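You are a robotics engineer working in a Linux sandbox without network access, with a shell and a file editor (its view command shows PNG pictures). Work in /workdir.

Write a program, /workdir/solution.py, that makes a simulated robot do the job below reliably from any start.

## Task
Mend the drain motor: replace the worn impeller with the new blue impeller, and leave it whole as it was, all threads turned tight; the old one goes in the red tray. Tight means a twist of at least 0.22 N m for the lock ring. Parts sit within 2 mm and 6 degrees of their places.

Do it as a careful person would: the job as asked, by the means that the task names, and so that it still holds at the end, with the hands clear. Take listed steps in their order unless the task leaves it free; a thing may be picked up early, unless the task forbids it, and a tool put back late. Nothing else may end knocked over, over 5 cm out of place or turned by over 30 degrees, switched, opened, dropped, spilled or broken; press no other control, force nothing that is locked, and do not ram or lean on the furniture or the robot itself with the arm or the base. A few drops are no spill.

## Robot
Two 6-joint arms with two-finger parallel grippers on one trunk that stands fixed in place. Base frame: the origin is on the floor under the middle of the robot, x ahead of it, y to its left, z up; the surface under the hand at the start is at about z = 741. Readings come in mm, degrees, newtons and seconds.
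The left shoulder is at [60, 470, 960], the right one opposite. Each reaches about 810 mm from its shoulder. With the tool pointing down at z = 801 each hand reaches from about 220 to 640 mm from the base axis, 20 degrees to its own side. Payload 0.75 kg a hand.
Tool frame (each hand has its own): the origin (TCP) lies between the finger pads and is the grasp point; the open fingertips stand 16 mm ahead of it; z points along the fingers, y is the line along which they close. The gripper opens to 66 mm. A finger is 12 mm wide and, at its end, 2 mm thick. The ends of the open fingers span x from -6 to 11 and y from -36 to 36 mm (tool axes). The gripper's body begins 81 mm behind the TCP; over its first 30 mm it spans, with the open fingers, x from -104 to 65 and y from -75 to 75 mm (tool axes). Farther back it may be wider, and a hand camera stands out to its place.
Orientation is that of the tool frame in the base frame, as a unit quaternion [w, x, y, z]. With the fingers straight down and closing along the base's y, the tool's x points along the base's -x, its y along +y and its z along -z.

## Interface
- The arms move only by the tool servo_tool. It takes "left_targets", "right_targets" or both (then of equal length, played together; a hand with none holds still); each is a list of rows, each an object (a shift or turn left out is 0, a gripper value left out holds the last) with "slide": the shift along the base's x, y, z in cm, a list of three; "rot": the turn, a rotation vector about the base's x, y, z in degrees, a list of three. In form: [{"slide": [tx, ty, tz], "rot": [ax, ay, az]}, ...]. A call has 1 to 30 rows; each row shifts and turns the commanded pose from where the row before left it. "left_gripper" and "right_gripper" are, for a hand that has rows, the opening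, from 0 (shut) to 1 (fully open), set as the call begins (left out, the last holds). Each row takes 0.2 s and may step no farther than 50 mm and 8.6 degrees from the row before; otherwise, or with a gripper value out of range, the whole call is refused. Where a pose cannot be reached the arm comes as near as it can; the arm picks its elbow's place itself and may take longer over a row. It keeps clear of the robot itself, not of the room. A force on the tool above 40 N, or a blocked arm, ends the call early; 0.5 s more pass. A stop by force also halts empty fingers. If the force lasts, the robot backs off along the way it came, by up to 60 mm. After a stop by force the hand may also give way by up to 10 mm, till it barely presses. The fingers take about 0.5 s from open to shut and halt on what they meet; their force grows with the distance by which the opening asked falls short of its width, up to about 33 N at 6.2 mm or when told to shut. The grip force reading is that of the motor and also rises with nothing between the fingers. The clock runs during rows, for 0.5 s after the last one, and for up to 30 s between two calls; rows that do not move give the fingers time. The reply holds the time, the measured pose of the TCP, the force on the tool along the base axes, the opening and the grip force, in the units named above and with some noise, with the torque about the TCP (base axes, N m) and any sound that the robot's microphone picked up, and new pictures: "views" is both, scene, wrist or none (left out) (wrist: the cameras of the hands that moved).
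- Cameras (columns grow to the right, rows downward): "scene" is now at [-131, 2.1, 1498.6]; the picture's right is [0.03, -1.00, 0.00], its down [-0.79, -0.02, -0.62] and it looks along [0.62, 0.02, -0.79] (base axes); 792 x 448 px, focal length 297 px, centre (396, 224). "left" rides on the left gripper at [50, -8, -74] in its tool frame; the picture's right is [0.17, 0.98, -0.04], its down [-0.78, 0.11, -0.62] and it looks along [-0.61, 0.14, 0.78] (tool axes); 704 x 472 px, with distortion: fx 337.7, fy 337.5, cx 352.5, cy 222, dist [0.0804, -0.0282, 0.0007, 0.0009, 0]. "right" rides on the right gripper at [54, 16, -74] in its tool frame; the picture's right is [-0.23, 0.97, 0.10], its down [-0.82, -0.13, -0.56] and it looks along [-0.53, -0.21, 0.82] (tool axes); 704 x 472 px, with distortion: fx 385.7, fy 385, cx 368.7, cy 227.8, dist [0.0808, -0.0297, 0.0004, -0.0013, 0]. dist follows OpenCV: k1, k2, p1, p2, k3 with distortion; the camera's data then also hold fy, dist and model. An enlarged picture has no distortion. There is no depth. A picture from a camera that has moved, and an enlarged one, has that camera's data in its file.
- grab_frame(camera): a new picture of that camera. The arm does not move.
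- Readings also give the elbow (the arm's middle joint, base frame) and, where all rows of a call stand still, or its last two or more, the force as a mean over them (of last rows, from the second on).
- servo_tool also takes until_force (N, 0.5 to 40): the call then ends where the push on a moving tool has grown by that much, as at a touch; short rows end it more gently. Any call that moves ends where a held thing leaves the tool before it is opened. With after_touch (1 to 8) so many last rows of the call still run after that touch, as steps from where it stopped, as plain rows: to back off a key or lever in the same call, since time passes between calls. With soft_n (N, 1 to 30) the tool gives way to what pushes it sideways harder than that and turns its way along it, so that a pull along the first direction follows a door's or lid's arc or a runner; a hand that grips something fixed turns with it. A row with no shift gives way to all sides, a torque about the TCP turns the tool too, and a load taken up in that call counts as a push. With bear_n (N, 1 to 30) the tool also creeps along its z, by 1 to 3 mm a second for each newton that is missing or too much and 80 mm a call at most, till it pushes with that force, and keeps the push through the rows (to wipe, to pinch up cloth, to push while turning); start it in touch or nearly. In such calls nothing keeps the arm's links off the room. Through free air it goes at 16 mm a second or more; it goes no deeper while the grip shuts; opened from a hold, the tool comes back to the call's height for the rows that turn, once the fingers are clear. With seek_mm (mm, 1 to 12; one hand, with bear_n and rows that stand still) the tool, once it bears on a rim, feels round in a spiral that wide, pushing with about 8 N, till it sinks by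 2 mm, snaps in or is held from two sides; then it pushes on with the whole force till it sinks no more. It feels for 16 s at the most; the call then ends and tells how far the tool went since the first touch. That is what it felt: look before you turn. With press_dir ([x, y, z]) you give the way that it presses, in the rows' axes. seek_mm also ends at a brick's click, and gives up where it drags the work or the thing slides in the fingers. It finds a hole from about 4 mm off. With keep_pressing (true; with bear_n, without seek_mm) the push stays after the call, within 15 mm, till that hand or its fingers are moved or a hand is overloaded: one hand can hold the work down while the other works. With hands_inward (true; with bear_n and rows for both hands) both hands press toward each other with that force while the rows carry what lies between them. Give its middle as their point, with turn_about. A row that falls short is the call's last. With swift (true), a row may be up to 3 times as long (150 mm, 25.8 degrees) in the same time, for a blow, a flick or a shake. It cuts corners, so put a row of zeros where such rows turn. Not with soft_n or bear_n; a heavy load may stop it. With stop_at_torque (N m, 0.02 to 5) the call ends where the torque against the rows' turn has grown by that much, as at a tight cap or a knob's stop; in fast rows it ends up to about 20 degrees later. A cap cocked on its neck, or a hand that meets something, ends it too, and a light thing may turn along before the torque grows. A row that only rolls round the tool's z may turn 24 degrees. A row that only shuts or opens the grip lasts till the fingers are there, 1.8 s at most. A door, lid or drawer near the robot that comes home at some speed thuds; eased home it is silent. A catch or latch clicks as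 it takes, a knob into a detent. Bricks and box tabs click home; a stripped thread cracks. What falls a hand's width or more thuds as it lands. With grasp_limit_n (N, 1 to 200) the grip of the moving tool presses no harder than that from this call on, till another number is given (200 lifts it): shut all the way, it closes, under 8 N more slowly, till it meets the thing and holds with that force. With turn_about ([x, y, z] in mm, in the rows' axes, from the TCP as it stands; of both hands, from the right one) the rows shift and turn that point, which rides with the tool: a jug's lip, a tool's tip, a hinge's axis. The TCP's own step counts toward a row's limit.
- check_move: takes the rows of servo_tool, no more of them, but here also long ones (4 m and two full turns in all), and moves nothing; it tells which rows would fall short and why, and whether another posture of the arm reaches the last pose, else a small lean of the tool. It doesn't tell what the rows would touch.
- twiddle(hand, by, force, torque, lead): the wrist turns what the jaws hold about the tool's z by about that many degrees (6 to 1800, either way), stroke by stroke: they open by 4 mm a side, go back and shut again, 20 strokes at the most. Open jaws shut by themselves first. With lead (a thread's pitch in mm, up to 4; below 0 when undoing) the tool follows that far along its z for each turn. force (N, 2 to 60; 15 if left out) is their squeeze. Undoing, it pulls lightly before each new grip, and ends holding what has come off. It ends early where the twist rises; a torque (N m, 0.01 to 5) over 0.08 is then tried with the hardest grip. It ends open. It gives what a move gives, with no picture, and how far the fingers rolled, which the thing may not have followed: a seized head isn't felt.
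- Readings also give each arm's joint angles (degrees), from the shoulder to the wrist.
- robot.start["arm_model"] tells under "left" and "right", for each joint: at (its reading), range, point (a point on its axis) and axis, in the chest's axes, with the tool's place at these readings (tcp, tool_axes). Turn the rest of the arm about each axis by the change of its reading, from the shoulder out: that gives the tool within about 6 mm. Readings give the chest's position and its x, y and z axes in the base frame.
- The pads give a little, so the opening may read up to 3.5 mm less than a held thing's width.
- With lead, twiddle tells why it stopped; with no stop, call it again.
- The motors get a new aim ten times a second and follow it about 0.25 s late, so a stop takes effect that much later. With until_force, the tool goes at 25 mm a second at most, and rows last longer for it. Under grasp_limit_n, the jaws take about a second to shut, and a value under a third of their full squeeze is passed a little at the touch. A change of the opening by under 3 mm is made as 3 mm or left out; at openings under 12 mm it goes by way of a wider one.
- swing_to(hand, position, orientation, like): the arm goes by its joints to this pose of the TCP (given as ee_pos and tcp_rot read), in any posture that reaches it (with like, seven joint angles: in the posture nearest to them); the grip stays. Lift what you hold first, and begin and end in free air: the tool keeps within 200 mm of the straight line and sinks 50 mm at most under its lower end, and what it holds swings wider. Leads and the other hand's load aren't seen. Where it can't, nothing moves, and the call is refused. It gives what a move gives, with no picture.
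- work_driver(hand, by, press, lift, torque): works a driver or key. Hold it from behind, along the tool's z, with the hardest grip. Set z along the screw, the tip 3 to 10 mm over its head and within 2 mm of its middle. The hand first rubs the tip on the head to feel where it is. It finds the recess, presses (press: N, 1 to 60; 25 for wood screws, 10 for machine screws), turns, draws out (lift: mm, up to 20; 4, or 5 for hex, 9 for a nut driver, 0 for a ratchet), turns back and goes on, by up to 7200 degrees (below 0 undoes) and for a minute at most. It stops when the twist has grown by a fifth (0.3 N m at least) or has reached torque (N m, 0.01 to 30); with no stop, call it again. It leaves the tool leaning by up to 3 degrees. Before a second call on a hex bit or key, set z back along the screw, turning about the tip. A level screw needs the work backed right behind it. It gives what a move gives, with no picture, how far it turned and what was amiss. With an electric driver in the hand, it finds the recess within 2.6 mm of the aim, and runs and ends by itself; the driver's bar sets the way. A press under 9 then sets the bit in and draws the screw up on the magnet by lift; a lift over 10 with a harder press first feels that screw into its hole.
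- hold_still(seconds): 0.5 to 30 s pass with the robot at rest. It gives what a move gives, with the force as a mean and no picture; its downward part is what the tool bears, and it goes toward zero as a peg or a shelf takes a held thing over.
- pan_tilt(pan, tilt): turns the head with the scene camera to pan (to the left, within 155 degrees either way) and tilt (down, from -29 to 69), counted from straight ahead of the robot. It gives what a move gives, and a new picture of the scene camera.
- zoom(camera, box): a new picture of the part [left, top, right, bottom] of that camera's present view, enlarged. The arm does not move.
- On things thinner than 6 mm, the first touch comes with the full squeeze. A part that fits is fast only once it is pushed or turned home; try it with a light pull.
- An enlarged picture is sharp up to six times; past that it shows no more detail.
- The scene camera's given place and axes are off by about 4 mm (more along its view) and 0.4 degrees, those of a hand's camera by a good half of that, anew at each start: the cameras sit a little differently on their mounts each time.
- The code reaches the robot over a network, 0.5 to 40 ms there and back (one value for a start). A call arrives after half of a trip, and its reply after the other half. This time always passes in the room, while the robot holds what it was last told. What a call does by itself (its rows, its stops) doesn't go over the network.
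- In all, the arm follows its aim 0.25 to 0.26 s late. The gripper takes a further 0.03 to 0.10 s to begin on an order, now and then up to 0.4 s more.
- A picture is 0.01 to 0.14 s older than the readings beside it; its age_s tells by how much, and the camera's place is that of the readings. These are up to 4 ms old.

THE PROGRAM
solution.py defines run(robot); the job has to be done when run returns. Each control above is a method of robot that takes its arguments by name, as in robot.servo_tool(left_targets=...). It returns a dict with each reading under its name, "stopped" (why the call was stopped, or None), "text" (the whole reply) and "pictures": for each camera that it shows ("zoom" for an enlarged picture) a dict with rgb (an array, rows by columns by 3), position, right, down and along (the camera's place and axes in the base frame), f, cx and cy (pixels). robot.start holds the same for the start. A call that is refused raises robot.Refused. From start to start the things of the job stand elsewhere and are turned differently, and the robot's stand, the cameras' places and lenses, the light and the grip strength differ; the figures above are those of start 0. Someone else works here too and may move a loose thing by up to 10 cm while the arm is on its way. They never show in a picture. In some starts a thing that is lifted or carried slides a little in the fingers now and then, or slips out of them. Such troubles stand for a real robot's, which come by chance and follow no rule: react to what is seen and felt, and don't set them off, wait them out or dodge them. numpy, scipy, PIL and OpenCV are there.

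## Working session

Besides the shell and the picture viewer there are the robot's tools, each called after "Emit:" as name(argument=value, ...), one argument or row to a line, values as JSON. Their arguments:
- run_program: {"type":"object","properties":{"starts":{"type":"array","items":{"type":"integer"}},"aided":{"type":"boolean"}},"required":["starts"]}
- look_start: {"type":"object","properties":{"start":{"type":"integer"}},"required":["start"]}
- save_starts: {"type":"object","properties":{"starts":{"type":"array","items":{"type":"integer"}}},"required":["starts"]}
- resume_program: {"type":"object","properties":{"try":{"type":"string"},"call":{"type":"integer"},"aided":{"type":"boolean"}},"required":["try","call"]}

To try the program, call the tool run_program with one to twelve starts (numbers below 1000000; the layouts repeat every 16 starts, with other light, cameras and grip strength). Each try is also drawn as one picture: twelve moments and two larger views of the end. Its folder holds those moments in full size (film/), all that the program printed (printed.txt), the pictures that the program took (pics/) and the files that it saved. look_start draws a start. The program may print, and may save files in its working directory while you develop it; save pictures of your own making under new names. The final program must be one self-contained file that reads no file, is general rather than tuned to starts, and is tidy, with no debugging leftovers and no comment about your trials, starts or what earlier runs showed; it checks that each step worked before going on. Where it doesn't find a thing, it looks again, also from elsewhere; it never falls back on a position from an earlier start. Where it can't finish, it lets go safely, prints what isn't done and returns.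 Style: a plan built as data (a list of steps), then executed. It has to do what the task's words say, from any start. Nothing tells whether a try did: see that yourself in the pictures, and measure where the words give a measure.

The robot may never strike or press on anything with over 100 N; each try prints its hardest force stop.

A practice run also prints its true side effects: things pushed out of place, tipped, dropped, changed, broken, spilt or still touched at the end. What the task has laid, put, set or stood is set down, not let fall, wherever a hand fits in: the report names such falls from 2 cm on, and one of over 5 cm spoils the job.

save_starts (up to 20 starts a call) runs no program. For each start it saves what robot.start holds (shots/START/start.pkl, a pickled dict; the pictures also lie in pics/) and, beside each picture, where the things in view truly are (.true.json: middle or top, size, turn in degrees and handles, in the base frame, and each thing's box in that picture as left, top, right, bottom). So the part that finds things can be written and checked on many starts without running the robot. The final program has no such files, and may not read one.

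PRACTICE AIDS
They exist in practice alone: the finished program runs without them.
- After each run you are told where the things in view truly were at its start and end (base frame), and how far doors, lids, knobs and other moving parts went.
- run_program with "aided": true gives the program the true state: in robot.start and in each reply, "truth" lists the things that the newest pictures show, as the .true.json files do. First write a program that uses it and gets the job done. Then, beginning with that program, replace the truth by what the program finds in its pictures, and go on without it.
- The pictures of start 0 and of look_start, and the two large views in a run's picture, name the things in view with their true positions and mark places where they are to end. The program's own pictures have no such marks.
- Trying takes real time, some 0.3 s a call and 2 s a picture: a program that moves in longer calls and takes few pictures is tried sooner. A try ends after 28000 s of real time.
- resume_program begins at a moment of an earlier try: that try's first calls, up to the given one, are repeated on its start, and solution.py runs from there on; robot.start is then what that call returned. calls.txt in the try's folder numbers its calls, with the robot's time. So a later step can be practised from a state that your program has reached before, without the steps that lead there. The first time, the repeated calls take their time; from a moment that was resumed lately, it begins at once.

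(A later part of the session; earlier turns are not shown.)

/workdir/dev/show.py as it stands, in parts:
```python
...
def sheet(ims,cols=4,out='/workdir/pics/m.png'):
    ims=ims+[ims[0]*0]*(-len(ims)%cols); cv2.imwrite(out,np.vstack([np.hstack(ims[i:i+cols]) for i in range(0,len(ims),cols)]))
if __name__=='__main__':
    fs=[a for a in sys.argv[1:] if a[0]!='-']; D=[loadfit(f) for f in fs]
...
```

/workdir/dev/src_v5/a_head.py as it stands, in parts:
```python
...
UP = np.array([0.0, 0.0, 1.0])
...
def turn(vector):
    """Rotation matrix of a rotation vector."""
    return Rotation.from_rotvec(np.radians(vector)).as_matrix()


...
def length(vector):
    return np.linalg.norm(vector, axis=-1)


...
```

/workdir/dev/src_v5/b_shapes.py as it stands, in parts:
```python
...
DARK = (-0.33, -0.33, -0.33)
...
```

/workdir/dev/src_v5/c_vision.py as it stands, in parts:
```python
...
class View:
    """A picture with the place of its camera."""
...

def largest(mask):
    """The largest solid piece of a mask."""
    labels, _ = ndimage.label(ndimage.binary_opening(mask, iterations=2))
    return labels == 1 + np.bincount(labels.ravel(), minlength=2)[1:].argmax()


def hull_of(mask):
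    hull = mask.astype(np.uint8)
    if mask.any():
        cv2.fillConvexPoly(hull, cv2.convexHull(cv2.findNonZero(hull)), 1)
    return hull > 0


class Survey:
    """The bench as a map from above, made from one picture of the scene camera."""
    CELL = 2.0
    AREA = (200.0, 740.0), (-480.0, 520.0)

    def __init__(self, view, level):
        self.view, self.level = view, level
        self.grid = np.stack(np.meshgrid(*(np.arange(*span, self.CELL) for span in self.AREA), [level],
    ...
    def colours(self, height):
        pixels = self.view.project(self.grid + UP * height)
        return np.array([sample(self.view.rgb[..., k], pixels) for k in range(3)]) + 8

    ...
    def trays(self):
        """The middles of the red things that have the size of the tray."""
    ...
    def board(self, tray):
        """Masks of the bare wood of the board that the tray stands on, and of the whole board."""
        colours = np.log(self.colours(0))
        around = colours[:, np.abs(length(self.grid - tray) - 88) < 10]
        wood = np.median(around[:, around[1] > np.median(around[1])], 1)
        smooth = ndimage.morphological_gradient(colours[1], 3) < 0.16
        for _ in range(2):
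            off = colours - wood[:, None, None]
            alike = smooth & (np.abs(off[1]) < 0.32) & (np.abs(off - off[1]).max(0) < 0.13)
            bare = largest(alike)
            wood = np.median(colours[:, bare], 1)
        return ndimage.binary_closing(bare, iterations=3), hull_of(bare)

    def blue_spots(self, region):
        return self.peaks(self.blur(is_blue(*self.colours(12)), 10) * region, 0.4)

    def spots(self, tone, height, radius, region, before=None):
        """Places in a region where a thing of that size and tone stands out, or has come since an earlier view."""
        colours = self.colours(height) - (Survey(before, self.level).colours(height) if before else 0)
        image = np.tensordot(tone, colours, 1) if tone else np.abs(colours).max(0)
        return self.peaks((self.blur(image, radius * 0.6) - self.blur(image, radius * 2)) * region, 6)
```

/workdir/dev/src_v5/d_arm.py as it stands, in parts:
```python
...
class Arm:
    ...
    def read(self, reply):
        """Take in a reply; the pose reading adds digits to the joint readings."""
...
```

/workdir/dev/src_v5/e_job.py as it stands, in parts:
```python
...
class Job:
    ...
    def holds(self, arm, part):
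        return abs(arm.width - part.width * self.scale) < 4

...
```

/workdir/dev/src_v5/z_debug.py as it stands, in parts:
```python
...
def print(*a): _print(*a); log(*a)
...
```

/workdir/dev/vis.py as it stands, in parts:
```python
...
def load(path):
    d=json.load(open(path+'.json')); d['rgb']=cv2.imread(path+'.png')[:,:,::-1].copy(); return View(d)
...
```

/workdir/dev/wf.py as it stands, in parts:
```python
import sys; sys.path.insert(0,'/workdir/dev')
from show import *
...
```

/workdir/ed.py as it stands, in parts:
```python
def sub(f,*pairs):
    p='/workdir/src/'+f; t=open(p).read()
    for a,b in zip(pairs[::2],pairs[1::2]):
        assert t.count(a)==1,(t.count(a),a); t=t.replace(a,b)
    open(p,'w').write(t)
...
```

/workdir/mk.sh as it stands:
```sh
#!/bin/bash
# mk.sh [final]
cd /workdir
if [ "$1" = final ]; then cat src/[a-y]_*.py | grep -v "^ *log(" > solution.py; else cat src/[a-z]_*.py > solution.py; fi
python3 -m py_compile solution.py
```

View /workdir/pics/r71201.png

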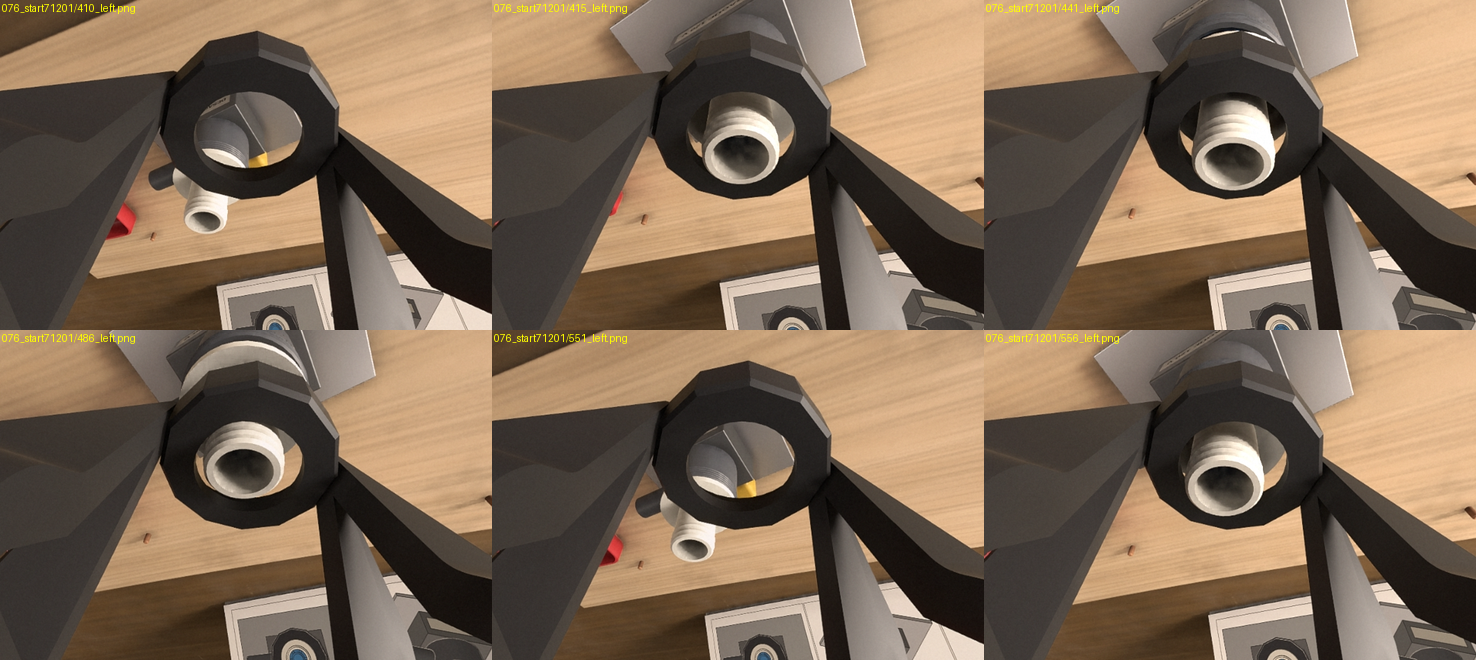

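Emit:
run_program(
  starts=[211212,221613,231214,241615,251228,261629,271230,281631,291217,301621,311226,321627],
)

```text
start 211212: the program ran to its end; ended at 1174 s after 701 calls; force stops 0; side effects: none; picture: runs/077_start211212/film.png
truly, at the start (base frame, mm): drain motor middle [425.0, 3.0, 783.0], turned -89.0 degrees; blue impeller middle [471.0, -171.0, 765.0], turned 171.0 degrees; pump cover middle [425.0, 3.0, 830.0], turned -89.0 degrees; lock ring middle [425.0, 3.0, 816.0], turned -89.0 degrees; scrap top [370.0, -128.0, 753.0], turned -32.0 degrees; red tray middle [370.0, -128.0, 760.0], turned -32.0 degrees; drain motor parts board middle [384.0, 4.0, 748.0], turned -92.0 degrees
truly, at the end (base frame, mm): drain motor middle [422.0, 7.0, 783.0], turned -90.0 degrees; blue impeller middle [422.0, 7.0, 815.0], turned -161.0 degrees; pump cover middle [422.0, 7.0, 830.0], turned -80.0 degrees; lock ring middle [422.0, 7.0, 816.0], turned 79.0 degrees; worn impeller middle [380.0, -126.0, 769.0], turned -82.0 degrees; scrap top [369.0, -128.0, 753.0], turned -32.0 degrees; red tray middle [369.0, -128.0, 760.0], turned -32.0 degrees
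The drain motor is mended.

start 221613: the program ran to its end; ended at 1133 s after 688 calls; force stops 0; side effects: none; picture: runs/077_start221613/film.png
truly, at the start (base frame, mm): drain motor middle [410.0, 37.0, 798.0], turned -118.0 degrees; blue impeller middle [474.0, -167.0, 779.0], turned 167.0 degrees; pump cover middle [410.0, 37.0, 846.0], turned -118.0 degrees; lock ring middle [410.0, 37.0, 832.0], turned -118.0 degrees; scrap top [323.0, -224.0, 766.0], turned 91.0 degrees; red tray middle [323.0, -224.0, 773.0], turned 91.0 degrees; drain motor parts board middle [400.0, -14.0, 762.0], turned -99.0 degrees; drain motor leaflet middle [675.0, -143.0, 884.0], turned -99.0 degrees
truly, at the end (base frame, mm): drain motor middle [405.0, 41.0, 798.0], turned -119.0 degrees; blue impeller middle [405.0, 41.0, 830.0], turned -158.0 degrees; pump cover middle [406.0, 41.0, 846.0], turned -123.0 degrees; lock ring middle [405.0, 41.0, 832.0], turned -56.0 degrees; worn impeller middle [323.0, -226.0, 783.0], turned -130.0 degrees; scrap top [323.0, -224.0, 766.0], turned 91.0 degrees; red tray middle [323.0, -224.0, 773.0], turned 91.0 degrees
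The drain motor is mended.

start 231214: the program ran to its end; ended at 908 s after 551 calls; force stops 0; side effects: none; picture: runs/077_start231214/film.png
truly, at the start (base frame, mm): drain motor middle [421.0, 207.0, 798.0], turned -105.0 degrees; blue impeller middle [477.0, 131.0, 780.0], turned 140.0 degrees; pump cover middle [421.0, 207.0, 844.0], turned -105.0 degrees; lock ring middle [421.0, 207.0, 830.0], turned -105.0 degrees; worn impeller middle [421.0, 207.0, 829.0], turned -105.0 degrees; scrap top [381.0, 76.0, 768.0], turned 93.0 degrees; red tray middle [381.0, 76.0, 775.0], turned 93.0 degrees; drain motor parts board middle [360.0, 242.0, 764.0], turned -75.0 degrees; drain motor leaflet middle [613.0, 356.0, 887.0], turned -71.0 degrees
truly, at the end (base frame, mm): drain motor middle [417.0, 208.0, 798.0], turned -107.0 degrees; blue impeller middle [417.0, 207.0, 829.0], turned 142.0 degrees; pump cover middle [417.0, 208.0, 844.0], turned -108.0 degrees; lock ring middle [417.0, 208.0, 830.0], turned -107.0 degrees; worn impeller middle [382.0, 74.0, 784.0], turned -119.0 degrees; scrap top [381.0, 76.0, 768.0], turned 93.0 degrees; drain motor parts board middle [360.0, 242.0, 764.0], turned -75.0 degrees; drain motor leaflet middle [613.0, 356.0, 887.0], turned -71.0 degrees; red tray middle [381.0, 76.0, 775.0], turned 93.0 degrees
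The drain motor is mended.

start 241615: the program ran to its end; ended at 1091 s after 651 calls; force stops 0; side effects: none; picture: runs/077_start241615/film.png
truly, at the start (base frame, mm): drain motor middle [453.0, 111.0, 785.0], turned -118.0 degrees; blue impeller middle [617.0, 104.0, 767.0], turned 61.0 degrees; pump cover middle [453.0, 111.0, 833.0], turned -118.0 degrees; lock ring middle [453.0, 111.0, 819.0], turned -118.0 degrees; scrap top [477.0, -61.0, 754.0], turned 8.0 degrees; red tray middle [477.0, -61.0, 761.0], turned 8.0 degrees; drain motor parts board middle [475.0, 135.0, 749.0], turned -81.0 degrees; drain motor leaflet middle [770.0, 184.0, 872.0], turned -76.0 degrees
truly, at the end (base frame, mm): drain motor middle [445.0, 117.0, 785.0], turned -120.0 degrees; blue impeller middle [445.0, 116.0, 818.0], turned 50.0 degrees; pump cover middle [445.0, 117.0, 833.0], turned -120.0 degrees; lock ring middle [445.0, 117.0, 819.0], turned -99.0 degrees; worn impeller middle [473.0, -59.0, 771.0], turned -127.0 degrees; scrap top [476.0, -61.0, 754.0], turned 8.0 degrees; drain motor parts board middle [475.0, 135.0, 749.0], turned -81.0 degrees
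The drain motor is mended.

start 251228: the program ran to its end; ended at 1097 s after 672 calls; force stops 0; side effects: none; picture: runs/077_start251228/film.png
truly, at the start (base frame, mm): drain motor middle [425.0, 3.0, 783.0], turned -89.0 degrees; blue impeller middle [471.0, -171.0, 765.0], turned 171.0 degrees; pump cover middle [425.0, 3.0, 830.0], turned -89.0 degrees; lock ring middle [425.0, 3.0, 816.0], turned -89.0 degrees; scrap top [370.0, -128.0, 753.0], turned -32.0 degrees; drain motor parts board middle [384.0, 4.0, 748.0], turned -92.0 degrees; red tray middle [370.0, -128.0, 760.0], turned -32.0 degrees; drain motor leaflet middle [666.0, -31.0, 871.0], turned -95.0 degrees
truly, at the end (base frame, mm): drain motor middle [423.0, 6.0, 783.0], turned -89.0 degrees; blue impeller middle [423.0, 5.0, 815.0], turned -151.0 degrees; pump cover middle [422.0, 6.0, 830.0], turned -91.0 degrees; lock ring middle [423.0, 6.0, 816.0], turned 95.0 degrees; worn impeller middle [373.0, -132.0, 769.0], turned -79.0 degrees; scrap top [370.0, -128.0, 753.0], turned -32.0 degrees; red tray middle [370.0, -128.0, 760.0], turned -32.0 degrees
The drain motor is mended.

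start 261629: the program ran to its end; ended at 922 s after 535 calls; force stops 0; side effects: none; picture: runs/077_start261629/film.png
truly, at the start (base frame, mm): drain motor middle [410.0, 37.0, 798.0], turned -118.0 degrees; blue impeller middle [474.0, -167.0, 779.0], turned 167.0 degrees; pump cover middle [410.0, 37.0, 846.0], turned -118.0 degrees; lock ring middle [410.0, 37.0, 832.0], turned -118.0 degrees; worn impeller middle [410.0, 37.0, 830.0], turned -118.0 degrees; scrap top [323.0, -224.0, 766.0], turned 91.0 degrees; drain motor parts board middle [400.0, -14.0, 762.0], turned -99.0 degrees; red tray middle [323.0, -224.0, 773.0], turned 91.0 degrees; drain motor leaflet middle [675.0, -143.0, 884.0], turned -99.0 degrees
truly, at the end (base frame, mm): drain motor middle [408.0, 44.0, 798.0], turned -119.0 degrees; blue impeller middle [474.0, -167.0, 779.0], turned 167.0 degrees; pump cover middle [544.0, 326.0, 772.0], turned -85.0 degrees; lock ring middle [444.0, 339.0, 760.0], turned 119.0 degrees; worn impeller middle [327.0, -223.0, 783.0], turned -133.0 degrees; scrap top [323.0, -224.0, 766.0], turned 91.0 degrees; red tray middle [323.0, -224.0, 773.0], turned 91.0 degrees
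Trouble in 'push the blue impeller onto the shaft': the blue impeller is nowhere to be seen
Trouble in 'push the blue impeller onto the shaft': the blue impeller is nowhere to be seen
Trouble in 'push the blue impeller onto the shaft': the blue impeller is nowhere to be seen
Trouble in 'push the blue impeller onto the shaft': the blue impeller is nowhere to be seen
Trouble in 'push the blue impeller onto the shaft': the blue impeller is nowhere to be seen
Not done: push the blue impeller onto the shaft; put the pump cover back; put the lock ring back; turn the lock ring tight; leave the motor in its place, with the hands clear

start 271230: the program ran to its end; ended at 948 s after 576 calls; force stops 0; side effects: none; picture: runs/077_start271230/film.png
truly, at the start (base frame, mm): drain motor middle [421.0, 207.0, 798.0], turned -105.0 degrees; blue impeller middle [477.0, 131.0, 780.0], turned 140.0 degrees; pump cover middle [421.0, 207.0, 844.0], turned -105.0 degrees; lock ring middle [421.0, 207.0, 830.0], turned -105.0 degrees; scrap top [381.0, 76.0, 768.0], turned 93.0 degrees; red tray middle [381.0, 76.0, 775.0], turned 93.0 degrees; drain motor leaflet middle [613.0, 356.0, 887.0], turned -71.0 degrees; drain motor parts board middle [360.0, 242.0, 764.0], turned -75.0 degrees
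truly, at the end (base frame, mm): drain motor middle [421.0, 207.0, 798.0], turned -105.0 degrees; blue impeller middle [421.0, 206.0, 829.0], turned 143.0 degrees; pump cover middle [420.0, 207.0, 844.0], turned -121.0 degrees; lock ring middle [421.0, 207.0, 830.0], turned -107.0 degrees; worn impeller middle [383.0, 72.0, 784.0], turned -120.0 degrees; scrap top [381.0, 76.0, 768.0], turned 93.0 degrees; drain motor parts board middle [360.0, 242.0, 764.0], turned -75.0 degrees; drain motor leaflet middle [613.0, 356.0, 887.0], turned -71.0 degrees; red tray middle [381.0, 76.0, 775.0], turned 93.0 degrees
The drain motor is mended.

start 281631: the program ran to its end; ended at 1150 s after 662 calls; force stops 0; side effects: none; picture: runs/077_start281631/film.png
truly, at the start (base frame, mm): drain motor middle [453.0, 111.0, 785.0], turned -118.0 degrees; blue impeller middle [617.0, 104.0, 767.0], turned 61.0 degrees; pump cover middle [453.0, 111.0, 833.0], turned -118.0 degrees; lock ring middle [453.0, 111.0, 819.0], turned -118.0 degrees; scrap top [477.0, -61.0, 754.0], turned 8.0 degrees; drain motor parts board middle [475.0, 135.0, 749.0], turned -81.0 degrees; red tray middle [477.0, -61.0, 761.0], turned 8.0 degrees; drain motor leaflet middle [770.0, 184.0, 872.0], turned -76.0 degrees
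truly, at the end (base frame, mm): drain motor middle [453.0, 111.0, 785.0], turned -120.0 degrees; blue impeller middle [453.0, 111.0, 818.0], turned 51.0 degrees; pump cover middle [453.0, 111.0, 833.0], turned -120.0 degrees; lock ring middle [453.0, 111.0, 819.0], turned -99.0 degrees; worn impeller middle [479.0, -63.0, 771.0], turned -127.0 degrees; scrap top [477.0, -61.0, 754.0], turned 8.0 degrees; drain motor parts board middle [475.0, 134.0, 749.0], turned -81.0 degrees
The drain motor is mended.

start 291217: the program ran to its end; ended at 1194 s after 708 calls; force stops 0; side effects: none; picture: runs/077_start291217/film.png
truly, at the start (base frame, mm): drain motor middle [389.0, 30.0, 798.0], turned -96.0 degrees; blue impeller middle [538.0, -71.0, 780.0], turned -11.0 degrees; pump cover middle [389.0, 30.0, 845.0], turned -96.0 degrees; lock ring middle [389.0, 30.0, 831.0], turned -96.0 degrees; scrap top [378.0, -159.0, 768.0], turned -104.0 degrees; red tray middle [378.0, -159.0, 775.0], turned -104.0 degrees; drain motor parts board middle [440.0, 49.0, 763.0], turned -106.0 degrees
truly, at the end (base frame, mm): drain motor middle [382.0, 30.0, 798.0], turned -96.0 degrees; blue impeller middle [383.0, 29.0, 829.0], turned 35.0 degrees; pump cover middle [382.0, 30.0, 845.0], turned -97.0 degrees; lock ring middle [382.0, 30.0, 831.0], turned -70.0 degrees; worn impeller middle [382.0, -157.0, 784.0], turned -109.0 degrees; scrap top [378.0, -159.0, 768.0], turned -104.0 degrees; red tray middle [378.0, -159.0, 775.0], turned -104.0 degrees
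truly, parts that move: brown carton left bottom flap turns from 90 (shut) to 0 (open) degrees: 0 at the start, 0 to 0 on the way, 0 at the end
The drain motor is mended.

start 301621: the program ran to its end; ended at 1114 s after 651 calls; force stops 0; side effects: none; picture: runs/077_start301621/film.png
truly, at the start (base frame, mm): drain motor middle [437.0, 121.0, 782.0], turned -148.0 degrees; blue impeller middle [566.0, -77.0, 763.0], turned -19.0 degrees; pump cover middle [437.0, 121.0, 831.0], turned -148.0 degrees; lock ring middle [437.0, 121.0, 816.0], turned -148.0 degrees; scrap top [401.0, -61.0, 750.0], turned 164.0 degrees; red tray middle [401.0, -61.0, 757.0], turned 164.0 degrees; drain motor parts board middle [472.0, 149.0, 746.0], turned -95.0 degrees
truly, at the end (base frame, mm): drain motor middle [432.0, 124.0, 782.0], turned -148.0 degrees; blue impeller middle [432.0, 124.0, 815.0], turned 15.0 degrees; pump cover middle [432.0, 123.0, 831.0], turned -149.0 degrees; lock ring middle [432.0, 124.0, 816.0], turned -135.0 degrees; worn impeller middle [402.0, -61.0, 767.0], turned -166.0 degrees; scrap top [401.0, -61.0, 750.0], turned 164.0 degrees; drain motor parts board middle [472.0, 150.0, 746.0], turned -95.0 degrees
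truly, parts that move: brown carton left bottom flap turns from 90 (shut) to 0 (open) degrees: 0 at the start, 0 to 0 on the way, 0 at the end
The drain motor is mended.

start 311226: the program ran to its end; ended at 1167 s after 725 calls; force stops 0; side effects: none; picture: runs/077_start311226/film.png
truly, at the start (base frame, mm): drain motor middle [446.0, 67.0, 785.0], turned -96.0 degrees; blue impeller middle [554.0, -214.0, 766.0], turned 103.0 degrees; pump cover middle [446.0, 67.0, 832.0], turned -96.0 degrees; lock ring middle [446.0, 67.0, 818.0], turned -96.0 degrees; scrap top [385.0, -177.0, 753.0], turned 63.0 degrees; red tray middle [385.0, -177.0, 760.0], turned 63.0 degrees; drain motor parts board middle [485.0, -6.0, 749.0], turned -103.0 degrees
truly, at the end (base frame, mm): drain motor middle [442.0, 65.0, 785.0], turned -94.0 degrees; blue impeller middle [442.0, 65.0, 817.0], turned 138.0 degrees; pump cover middle [442.0, 64.0, 832.0], turned -97.0 degrees; lock ring middle [442.0, 65.0, 818.0], turned 15.0 degrees; worn impeller middle [395.0, -175.0, 770.0], turned -110.0 degrees; scrap top [386.0, -178.0, 753.0], turned 63.0 degrees; red tray middle [386.0, -178.0, 760.0], turned 63.0 degrees
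The drain motor is mended.

start 321627: the program ran to its end; ended at 1093 s after 642 calls; force stops 0; side effects: none; picture: runs/077_start321627/film.png
truly, at the start (base frame, mm): drain motor middle [352.0, 206.0, 801.0], turned -127.0 degrees; blue impeller middle [500.0, -27.0, 782.0], turned -162.0 degrees; pump cover middle [352.0, 206.0, 850.0], turned -127.0 degrees; lock ring middle [352.0, 206.0, 835.0], turned -127.0 degrees; worn impeller middle [352.0, 206.0, 834.0], turned -127.0 degrees; scrap top [369.0, -29.0, 769.0], turned 126.0 degrees; red tray middle [369.0, -29.0, 776.0], turned 126.0 degrees; drain motor parts board middle [393.0, 175.0, 764.0], turned -82.0 degrees; drain motor leaflet middle [699.0, 91.0, 887.0], turned -80.0 degrees
truly, at the end (base frame, mm): drain motor middle [346.0, 213.0, 801.0], turned -129.0 degrees; blue impeller middle [346.0, 212.0, 834.0], turned -127.0 degrees; pump cover middle [346.0, 213.0, 850.0], turned -128.0 degrees; lock ring middle [346.0, 213.0, 835.0], turned -133.0 degrees; worn impeller middle [367.0, -30.0, 786.0], turned -143.0 degrees; scrap top [369.0, -29.0, 769.0], turned 126.0 degrees; drain motor parts board middle [392.0, 175.0, 764.0], turned -82.0 degrees
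The drain motor is mended.
```

```bash
cd /workdir && ls runs/077_start261629/pics | grep png | tr '\n' ' '; cat mont.py
```

```text
000_left.png 000_right.png 000_scene.png 006_scene.png 007_zoom.png 012_left.png 014_left.png 018_left.png 021_left.png 024_left.png 028_left.png 034_scene.png 035_zoom.png 036_scene.png 037_zoom.png 046_left.png 067_left.png 085_left.png 101_left.png 123_left.png 139_left.png 168_left.png 179_left.png 206_right.png 227_right.png 232_right.png 246_scene.png 247_zoom.png 248_scene.png 249_zoom.png 253_left.png 257_scene.png 258_zoom.png 262_left.png 266_scene.png 267_zoom.png 271_left.png 275_scene.png 276_zoom.png 280_left.png 284_scene.png 285_zoom.png 289_left.png 293_scene.png 294_zoom.png 298_left.png 305_scene.png 306_zoom.png 310_left.png 313_scene.png 314_zoom.png 318_left.png 322_scene.png 323_zoom.png 327_left.png 331_scene.png 332_zoom.png 336_left.png 340_scene.png 341_zoom.png 345_left.png 349_scene.png 350_zoom.png 354_left.png 358_scene.png 359_zoom.png 363_left.png 370_scene.png 371_zoom.png 375_left.png 378_scene.png 379_zoom.png 383_left.png 387_scene.png 388_zoom.png 392_left.png 396_scene.png 397_zoom.png 401_left.png 405_scene.png 406_zoom.png 410_left.png 414_scene.png 415_zoom.png 419_left.png 423_scene.png 424_zoom.png 428_left.png 435_scene.png 436_zoom.png 440_left.png 443_scene.png 444_zoom.png 448_left.png 452_scene.png 453_zoom.png 457_left.png 461_scene.png 462_zoom.png 466_left.png 470_scene.png 471_zoom.png 475_left.png 479_scene.png 480_zoom.png 484_left.png 488_scene.png 489_zoom.png 493_left.png 500_scene.png 501_zoom.png 505_left.png 508_scene.png 509_zoom.png 513_left.png 517_scene.png 518_zoom.png 522_left.png 526_scene.png 527_zoom.png 531_left.png 535_scene.png 536_zoom.png 540_left.png 544_scene.png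 545_zoom.png 549_left.png 553_scene.png 554_zoom.png 558_left.png 565_scene.png 566_zoom.png 570_left.png import sys
from PIL import Image, ImageDraw
# usage: mont.py out cols scale files...
out,cols,sc=sys.argv[1],int(sys.argv[2]),float(sys.argv[3])
fs=sys.argv[4:]
ims=[Image.open(f).convert('RGB') for f in fs]
ims=[i.resize((int(i.width*sc),int(i.height*sc)),Image.LANCZOS) for i in ims]
w=max(i.width for i in ims);h=max(i.height for i in ims)
rows=(len(ims)+cols-1)//cols
W=Image.new('RGB',(w*cols,h*rows))
for k,i in enumerate(ims):
    ImageDraw.Draw(i).text((2,2),'/'.join(fs[k].split('/')[-3:]).replace('/pics','')[-34:],fill=(255,255,0))
    W.paste(i,((k%cols)*w,(k//cols)*h))
W.save(out)
```

View /workdir/runs/077_start261629/film.png

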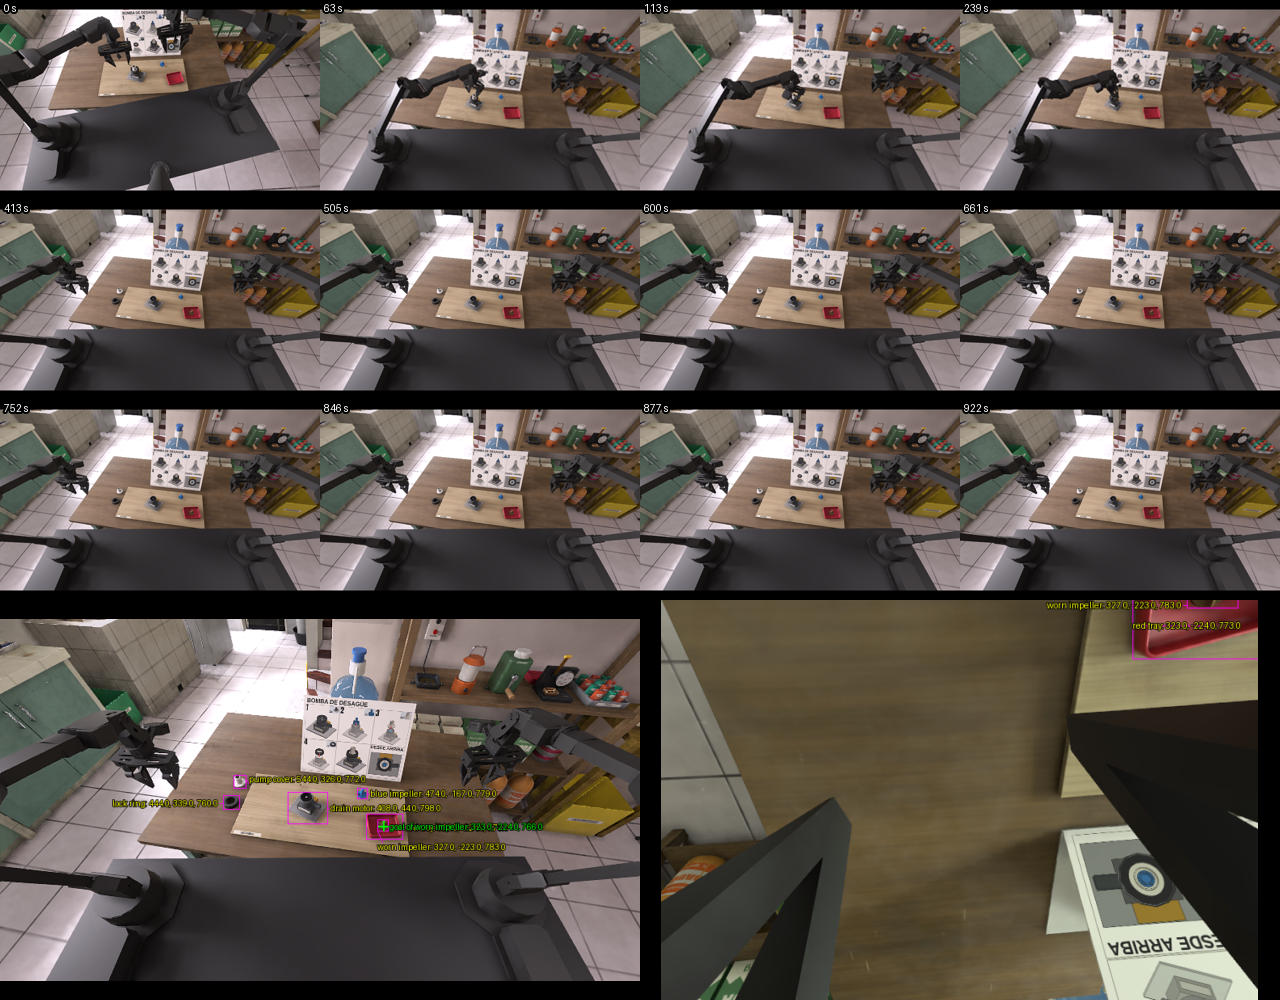

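```bash
cd /workdir && cat > dev/bm.py <<'E'
import sys,json; sys.path.insert(0,'/workdir/dev')
from show import *
from PIL import Image
def loadview(f):
    j=json.load(open(f[:-4]+'.json')); j['rgb']=np.array(Image.open(f).convert('RGB')); return View(j)
def draw(m,tray,bare,board,name):
    im=(m.colours(0).transpose(1,2,0)-8).clip(0,255).astype(np.uint8)[...,::-1].copy()
    im[bare&~ndimage.binary_erosion(bare)]=(0,255,0); im[board&~ndimage.binary_erosion(board)]=(255,0,255)
    im=np.ascontiguousarray(im[::-1,::-1]); cv2.putText(im,name,(2,12),0,0.42,(0,255,255),1,cv2.LINE_AA); return im
if __name__=='__main__':
    ims=[]
    for f in sys.argv[1:]:
        m=Survey(loadview(f),760); t=m.trays()[0]; ims.append(draw(m,t,*m.board(t),f[5:]))
    sheet(ims,2)
E
cat runs/077_start261629/pics/007_zoom.json; python3 dev/bm.py runs/077_start261629/pics/{007,037,249}_zoom.png $(ls runs/077_start221613/pics/*zoom.png | head -1)
```

```text
{"position": [-131.2, -0.1, 1498.4], "right": [-0.0011, -1.0, 0.0], "down": [-0.7887, 0.0009, -0.6148], "along": [0.6148, -0.0007, -0.7887], "f": 628.0, "cx": 413.7, "cy": 210.5, "age_s": 0.039}
```

View /workdir/pics/m.png

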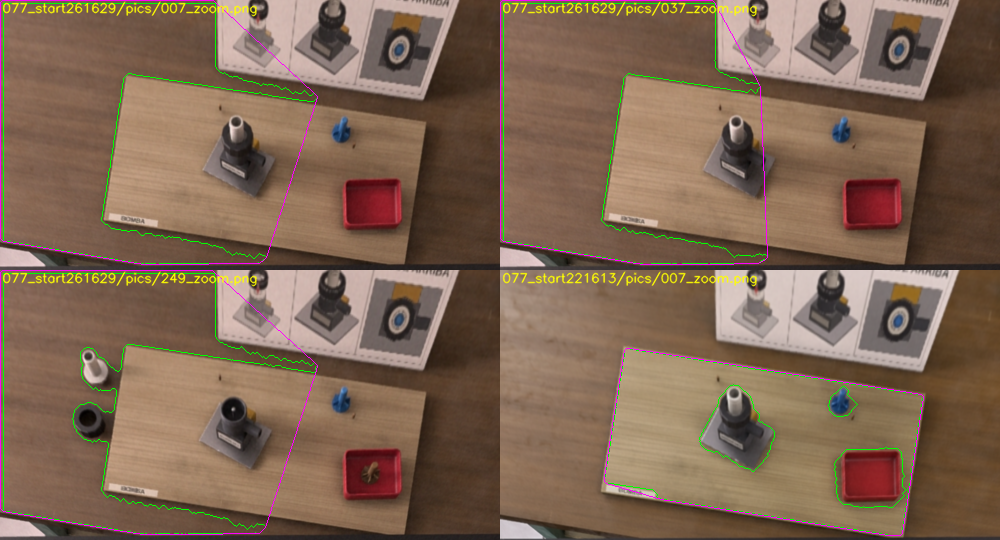

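```bash
cd /workdir && ls shots | head -30 | tr '\n' ' '; cat shots/0/pics/*scene*.true.json | python3 -c "
import json,sys
d=json.load(sys.stdin); d=d if isinstance(d,list) else d.get('things',d)
for t in d:
    if 'board' in t['name'] or 'tray' in t['name']: print(t)"
python3 - <<'E'
import glob
s={}
for d in sorted(glob.glob('/workdir/runs/0*_start*')):
    z=sorted(glob.glob(d+'/pics/*zoom.png'))
    if z: s[d.split('start')[1]]=(d,len(z))
print(len(s))
E
```

```text
0 1 10 11 12 13 14 15 2 3 4 5 6 7 8 9 {'name': 'red tray', 'centre': [388.0, -94.0, 762.0], 'size': [110.0, 90.0, 22.0], 'yaw': -19.0, 'tilt': 0, 'foot_top_z': [751.0, 773.0], 'box': [415, 223, 453, 261]}
{'name': 'drain motor parts board', 'centre': [381.0, 61.0, 751.0], 'size': [597.0, 289.0, 20.0], 'yaw': -93.0, 'tilt': 0, 'foot_top_z': [741.0, 761.0], 'box': [272, 205, 488, 296]}
134
```

```bash
cd /workdir && cat > dev/bd.py <<'E'
import sys; sys.path.insert(0,'/workdir/dev')
from bm import *
import os
def truth(l):
    d=json.load(open(glob.glob(f'/workdir/shots/{l}/pics/*scene*.true.json')[0])); d=d if isinstance(d,list) else d.get('things',d)
    return {t['name']:t for t in d}
def rect(m,b):
    p=(m.grid-b['centre'])@turn(UP*b['yaw']); return (np.abs(p[...,0])<b['size'][0]/2)&(np.abs(p[...,1])<b['size'][1]/2)
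def cases(per=2):
    s={}
    for d in sorted(glob.glob('/workdir/runs/0*_start*')):
        z=sorted(glob.glob(d+'/pics/*zoom.png'))
        if z and len(z)>=len(s.get(d.split('start')[1],[])): s[d.split('start')[1]]=z
    for k,z in s.items():
        try: T=truth(int(k)%16); b=T['drain motor parts board']
        except Exception as e: continue
        for f in sorted({z[0],z[-1]})[:per]:
            m=Survey(loadview(f),b['centre'][2]-2); t=m.trays()
            if not t: print('no tray',f); continue
            yield f[14:],m,t[0],rect(m,b)
def new(self,tray):
    colours = np.log(self.colours(0))
    around = np.abs(length(self.grid - tray) - 88) < 10
    bare = around = around & (colours[1] > np.median(colours[1][around]))
    smooth = ndimage.morphological_gradient(colours[1], 3) < 0.16
    for _ in range(3):
        off = colours - np.median(colours[:, bare], 1)[:, None, None]
        bare = largest2(smooth & (np.abs(off[1]) < 0.32) & (np.abs(off - off[1]).max(0) < 0.13), around)
    return ndimage.binary_closing(bare, iterations=3), hull_of(bare)
def largest2(mask, within=True):
    labels, _ = ndimage.label(ndimage.binary_opening(mask, iterations=2))
    return labels == 1 + np.bincount((labels * within).ravel(), minlength=2)[1:].argmax()
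def score(board,R): return (board&R).sum()/R.sum(), (board&~ndimage.binary_dilation(R,iterations=6)).sum()/R.sum()
if __name__=='__main__':
    ims=[];n=0
    for f,m,t,R in cases():
        a=m.board(t);b=new(m,t);sa,sb=score(a[1],R),score(b[1],R);n+=1
        if min(sa[0],sb[0])<0.86 or max(sa[1],sb[1])>0.02:
            print(f,np.array(sa),np.array(sb))
            if sb[0]<0.86 or sb[1]>0.02: ims.append(draw(m,t,*b,f))
    print(n)
    if ims: sheet(ims[:9],3)
E
timeout 550 python3 dev/bd.py
```

```text
no tray /workdir/runs/002_start0/pics/002_zoom.png
no tray /workdir/runs/002_start0/pics/007_zoom.png
051_start50/pics/731_zoom.png [0.74 0.  ] [0.73 0.  ]
042_start58/pics/239_zoom.png [0.79 0.  ] [0.97 0.  ]
077_start251228/pics/007_zoom.png [0.84 0.  ] [0.83 0.  ]
077_start261629/pics/007_zoom.png [0.59 0.96] [0.96 0.  ]
077_start261629/pics/566_zoom.png [0.59 0.96] [0.96 0.  ]
266
```

View /workdir/pics/m.png

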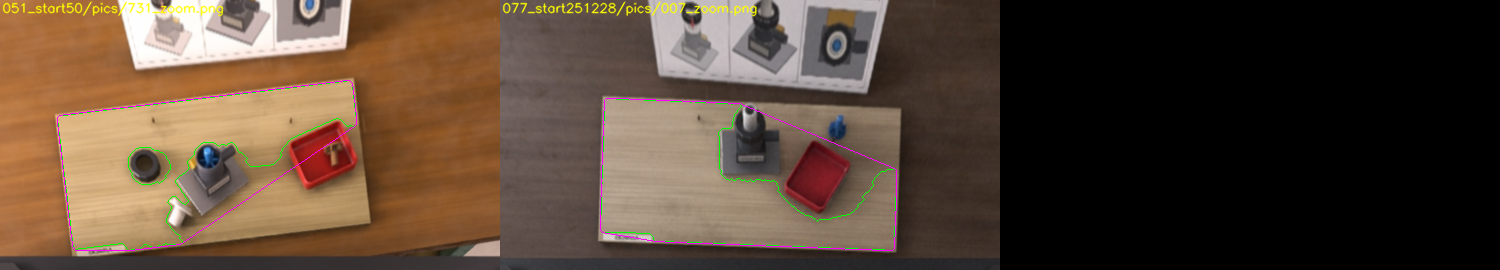

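```bash
cd /workdir && PYTHONPATH=. python3 - <<'E'
from ed import *
sub('c_vision.py','''def largest(mask):
    """The largest solid piece of a mask."""
    labels, _ = ndimage.label(ndimage.binary_opening(mask, iterations=2))
    return labels == 1 + np.bincount(labels.ravel(), minlength=2)[1:].argmax()
''','''def largest(mask, seeds=True):
    """The largest solid piece of a mask, weighted by how many of the seed cells it holds."""
    labels, count = ndimage.label(ndimage.binary_opening(mask, iterations=2))
    sizes, held = (np.bincount(cells.ravel(), minlength=count + 2)[1:] for cells in (labels, labels * seeds))
    return labels == 1 + np.argmax(sizes * held)
''','''    return hull > 0

''','''    return hull > 0


def rectangle_of(mask):
    box = mask.astype(np.uint8)
    if mask.any():
        cv2.fillConvexPoly(box, cv2.boxPoints(cv2.minAreaRect(cv2.findNonZero(box))).round().astype(np.int32), 1)
    return box > 0

''','''        around = colours[:, np.abs(length(self.grid - tray) - 88) < 10]
        wood = np.median(around[:, around[1] > np.median(around[1])], 1)
''','''        around = np.abs(length(self.grid - tray) - 88) < 10
        bare = seeds = around & (colours[1] >= np.median(colours[1][around]))
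''','''        for _ in range(2):
            off = colours - wood[:, None, None]
            alike = smooth & (np.abs(off[1]) < 0.32) & (np.abs(off - off[1]).max(0) < 0.13)
            bare = largest(alike)
            wood = np.median(colours[:, bare], 1)
        return ndimage.binary_closing(bare, iterations=3), hull_of(bare)
''','''        for _ in range(2):
            off = colours - np.median(colours[:, bare], 1)[:, None, None]
            bare = largest(smooth & (np.abs(off[1]) < 0.32) & (np.abs(off - off[1]).max(0) < 0.13), seeds)
        return ndimage.binary_closing(bare, iterations=3), rectangle_of(bare)
''')
E
cat > dev/bd2.py <<'E'
import sys; sys.path.insert(0,'/workdir/dev')
from bd import *
old={}
for f in ('a_head','b_shapes','c_vision'): exec(open(f'/workdir/dev/src_v5/{f}.py').read(),old)
ims=[];S=[];bad=np.zeros((3,2),int);miss=0
for f,m,t,R in cases():
    rgb=m.view.rgb.copy()
    for k,g in enumerate((0,0.35,-0.35)):
        m.view.rgb=(rgb*np.exp(g*np.linspace(-1,1,rgb.shape[1]))[None,:,None]).clip(0,255).astype(np.float32)
        a=old['Survey'].board(m,t);b=m.board(t);sa,sb=score(a[1],R),score(b[1],R)
        bad[k]+=[s[0]<0.7 or s[1]>0.1 for s in (sa,sb)]
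        if k==0:
            S.append(sb+score(b[0],R))
            if '007_zoom' in f or int(f.split('/')[-1][:3])<10:
                T=truth(int(f.split('start')[1].split('/')[0])%16)
                off=ndimage.distance_transform_edt(~b[1])*2
                bl=m.blue_spots(off<45); mo=m.spots(DARK,45,28,ndimage.binary_erosion(b[1],iterations=15))
                for n,sp in (('blue impeller',bl),('drain motor',mo)):
                    if n in T and (not sp or length((sp[0]-T[n]['centre'])[:2])>25): print('first spot off',f,n,np.array(sp)[:2],T[n]['centre'])
            if sb[0]<0.9 or sb[1]>0.02: print(f,np.array(sb))
        if sb[0]<0.7 or sb[1]>0.1: ims.append(draw(m,t,*b,f+str(g)))
S=np.array(S);print(len(S),S.min(0),S.max(0));print(bad)
if ims: sheet(ims[:9],3)
E
timeout 570 python3 dev/bd2.py
```

```text
no tray /workdir/runs/002_start0/pics/002_zoom.png
no tray /workdir/runs/002_start0/pics/007_zoom.png
first spot off 052_start35/pics/007_zoom.png drain motor [[ 408.   80.  749.]
 [ 338. -130.  749.]] [429.0, 96.0, 786.0]
first spot off 042_start54/pics/007_zoom.png drain motor [[ 400.   52.  751.]
 [ 348. -120.  751.]] [419.0, 71.0, 788.0]
073_start50025/pics/007_zoom.png [0.94 0.02]
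073_start50025/pics/266_zoom.png [0.94 0.02]
266 [0.92 0.   0.53 0.  ] [0.99 0.02 0.84 0.02]
[[ 2  0]
 [ 0  0]
 [20  1]]
```

```bash
cd /workdir && ./mk.sh && echo built
```

```text
built
```

Emit:
run_program(
  starts=[261629,71201],
  aided=true,
)

```text
start 261629: the program ran to its end; ended at 1131 s after 658 calls; force stops 0; side effects: none; picture: runs/078_start261629/film.png
truly, at the start (base frame, mm): drain motor middle [410.0, 37.0, 798.0], turned -118.0 degrees; blue impeller middle [474.0, -167.0, 779.0], turned 167.0 degrees; pump cover middle [410.0, 37.0, 846.0], turned -118.0 degrees; lock ring middle [410.0, 37.0, 832.0], turned -118.0 degrees; worn impeller middle [410.0, 37.0, 830.0], turned -118.0 degrees; scrap top [323.0, -224.0, 766.0], turned 91.0 degrees; drain motor parts board middle [400.0, -14.0, 762.0], turned -99.0 degrees; red tray middle [323.0, -224.0, 773.0], turned 91.0 degrees; drain motor leaflet middle [675.0, -143.0, 884.0], turned -99.0 degrees
truly, at the end (base frame, mm): drain motor middle [403.0, 44.0, 798.0], turned -120.0 degrees; blue impeller middle [404.0, 43.0, 830.0], turned -156.0 degrees; pump cover middle [403.0, 44.0, 846.0], turned -122.0 degrees; lock ring middle [403.0, 44.0, 832.0], turned -55.0 degrees; worn impeller middle [329.0, -220.0, 783.0], turned -135.0 degrees; scrap top [323.0, -224.0, 766.0], turned 91.0 degrees; red tray middle [323.0, -224.0, 773.0], turned 91.0 degrees
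The drain motor is mended.

start 71201: the program ran to its end; ended at 1175 s after 688 calls; force stops 0; side effects: none; picture: runs/078_start71201/film.png
truly, at the start (base frame, mm): drain motor middle [389.0, 30.0, 798.0], turned -96.0 degrees; blue impeller middle [538.0, -71.0, 780.0], turned -11.0 degrees; pump cover middle [389.0, 30.0, 845.0], turned -96.0 degrees; lock ring middle [389.0, 30.0, 831.0], turned -96.0 degrees; scrap top [378.0, -160.0, 768.0], turned -104.0 degrees; red tray middle [378.0, -160.0, 775.0], turned -104.0 degrees; drain motor parts board middle [440.0, 49.0, 763.0], turned -106.0 degrees
truly, at the end (base frame, mm): drain motor middle [390.0, 26.0, 798.0], turned -96.0 degrees; blue impeller middle [390.0, 26.0, 829.0], turned -16.0 degrees; pump cover middle [390.0, 26.0, 845.0], turned -99.0 degrees; lock ring middle [390.0, 26.0, 831.0], turned -86.0 degrees; worn impeller middle [383.0, -153.0, 784.0], turned -107.0 degrees; scrap top [378.0, -160.0, 768.0], turned -104.0 degrees; red tray middle [378.0, -160.0, 775.0], turned -104.0 degrees
The drain motor is mended.
```

```bash
cd /workdir && for s in 261629 71201; do grep -E "CAL|Trouble|TWIST|PECK|PRESS|SEATED|HOME" runs/078_start$s/log.txt | cut -c1-110; echo; done; ./mk.sh final && cp solution.py dev/final_v6.py && cp -r src dev/src_v6 && diff dev/final_v5.py solution.py | grep -c '^[<>]'; awk 'length>120' solution.py; grep -nE "log\(|truth|open\(" solution.py | grep -v np.log
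```

```text
22 CAL [411.   34.5 762.4] 0.9996 lean [-4.1  0.1  0.4] mount [-1.4 -0.2 -3.5]
262   PECK (0, 0) [ 0.8 -0.1 -3.9]
270   HOME [ 1.  -0.1 -0. ]
284   PRESS [1.3 0.3 1. ] 20.2
314   PECK (0, 0) [ 0.3  0.  -4.2]
317   HOME [ 1.5 -0.1  1.8]
322   SEATED [ 1.  -1.5  1. ] 0.3
354   PECK (0, 0) [-0.3 -0.2 -4.8]
357   HOME [-0.1 -0.1  2.1]
424   TWIST 290 -0.02 0.12
490   TWIST 288 -0.02 0.12
549   TWIST 288 -0.03 0.12
616   TWIST 288 0.02 0.12
639   TWIST 64 0.39 0.12
650   TWIST 4 0.36 0.12

23 CAL [389.6  34.6 761.8] 0.9729 lean [ 2.5 -0.8 -1.6] mount [-0.9 -0.2 -1.5]
262   PECK (0, 0) [ 0.2 -0.4 -3.8]
270   HOME [0.7 0.3 0.2]
284   PRESS [1.  0.5 1.2] 20.0
312   PECK (0, 0) [-0.6 -0.5 -5.5]
315   HOME [ 1.2 -0.1  0.4]
320   SEATED [-0.2 -1.   0.3] 0.1
348   PECK (0, 0) [ 0.7 -0.1 -4.3]
352   HOME [1.6 0.3 0.6]
415   TWIST 288 0.0 0.09
474   TWIST 288 0.02 0.09
537   TWIST 288 0.03 0.08
619   TWIST 282 -0.02 0.09
669   TWIST 132 0.42 0.09
680   TWIST 2 0.52 0.09

28
```

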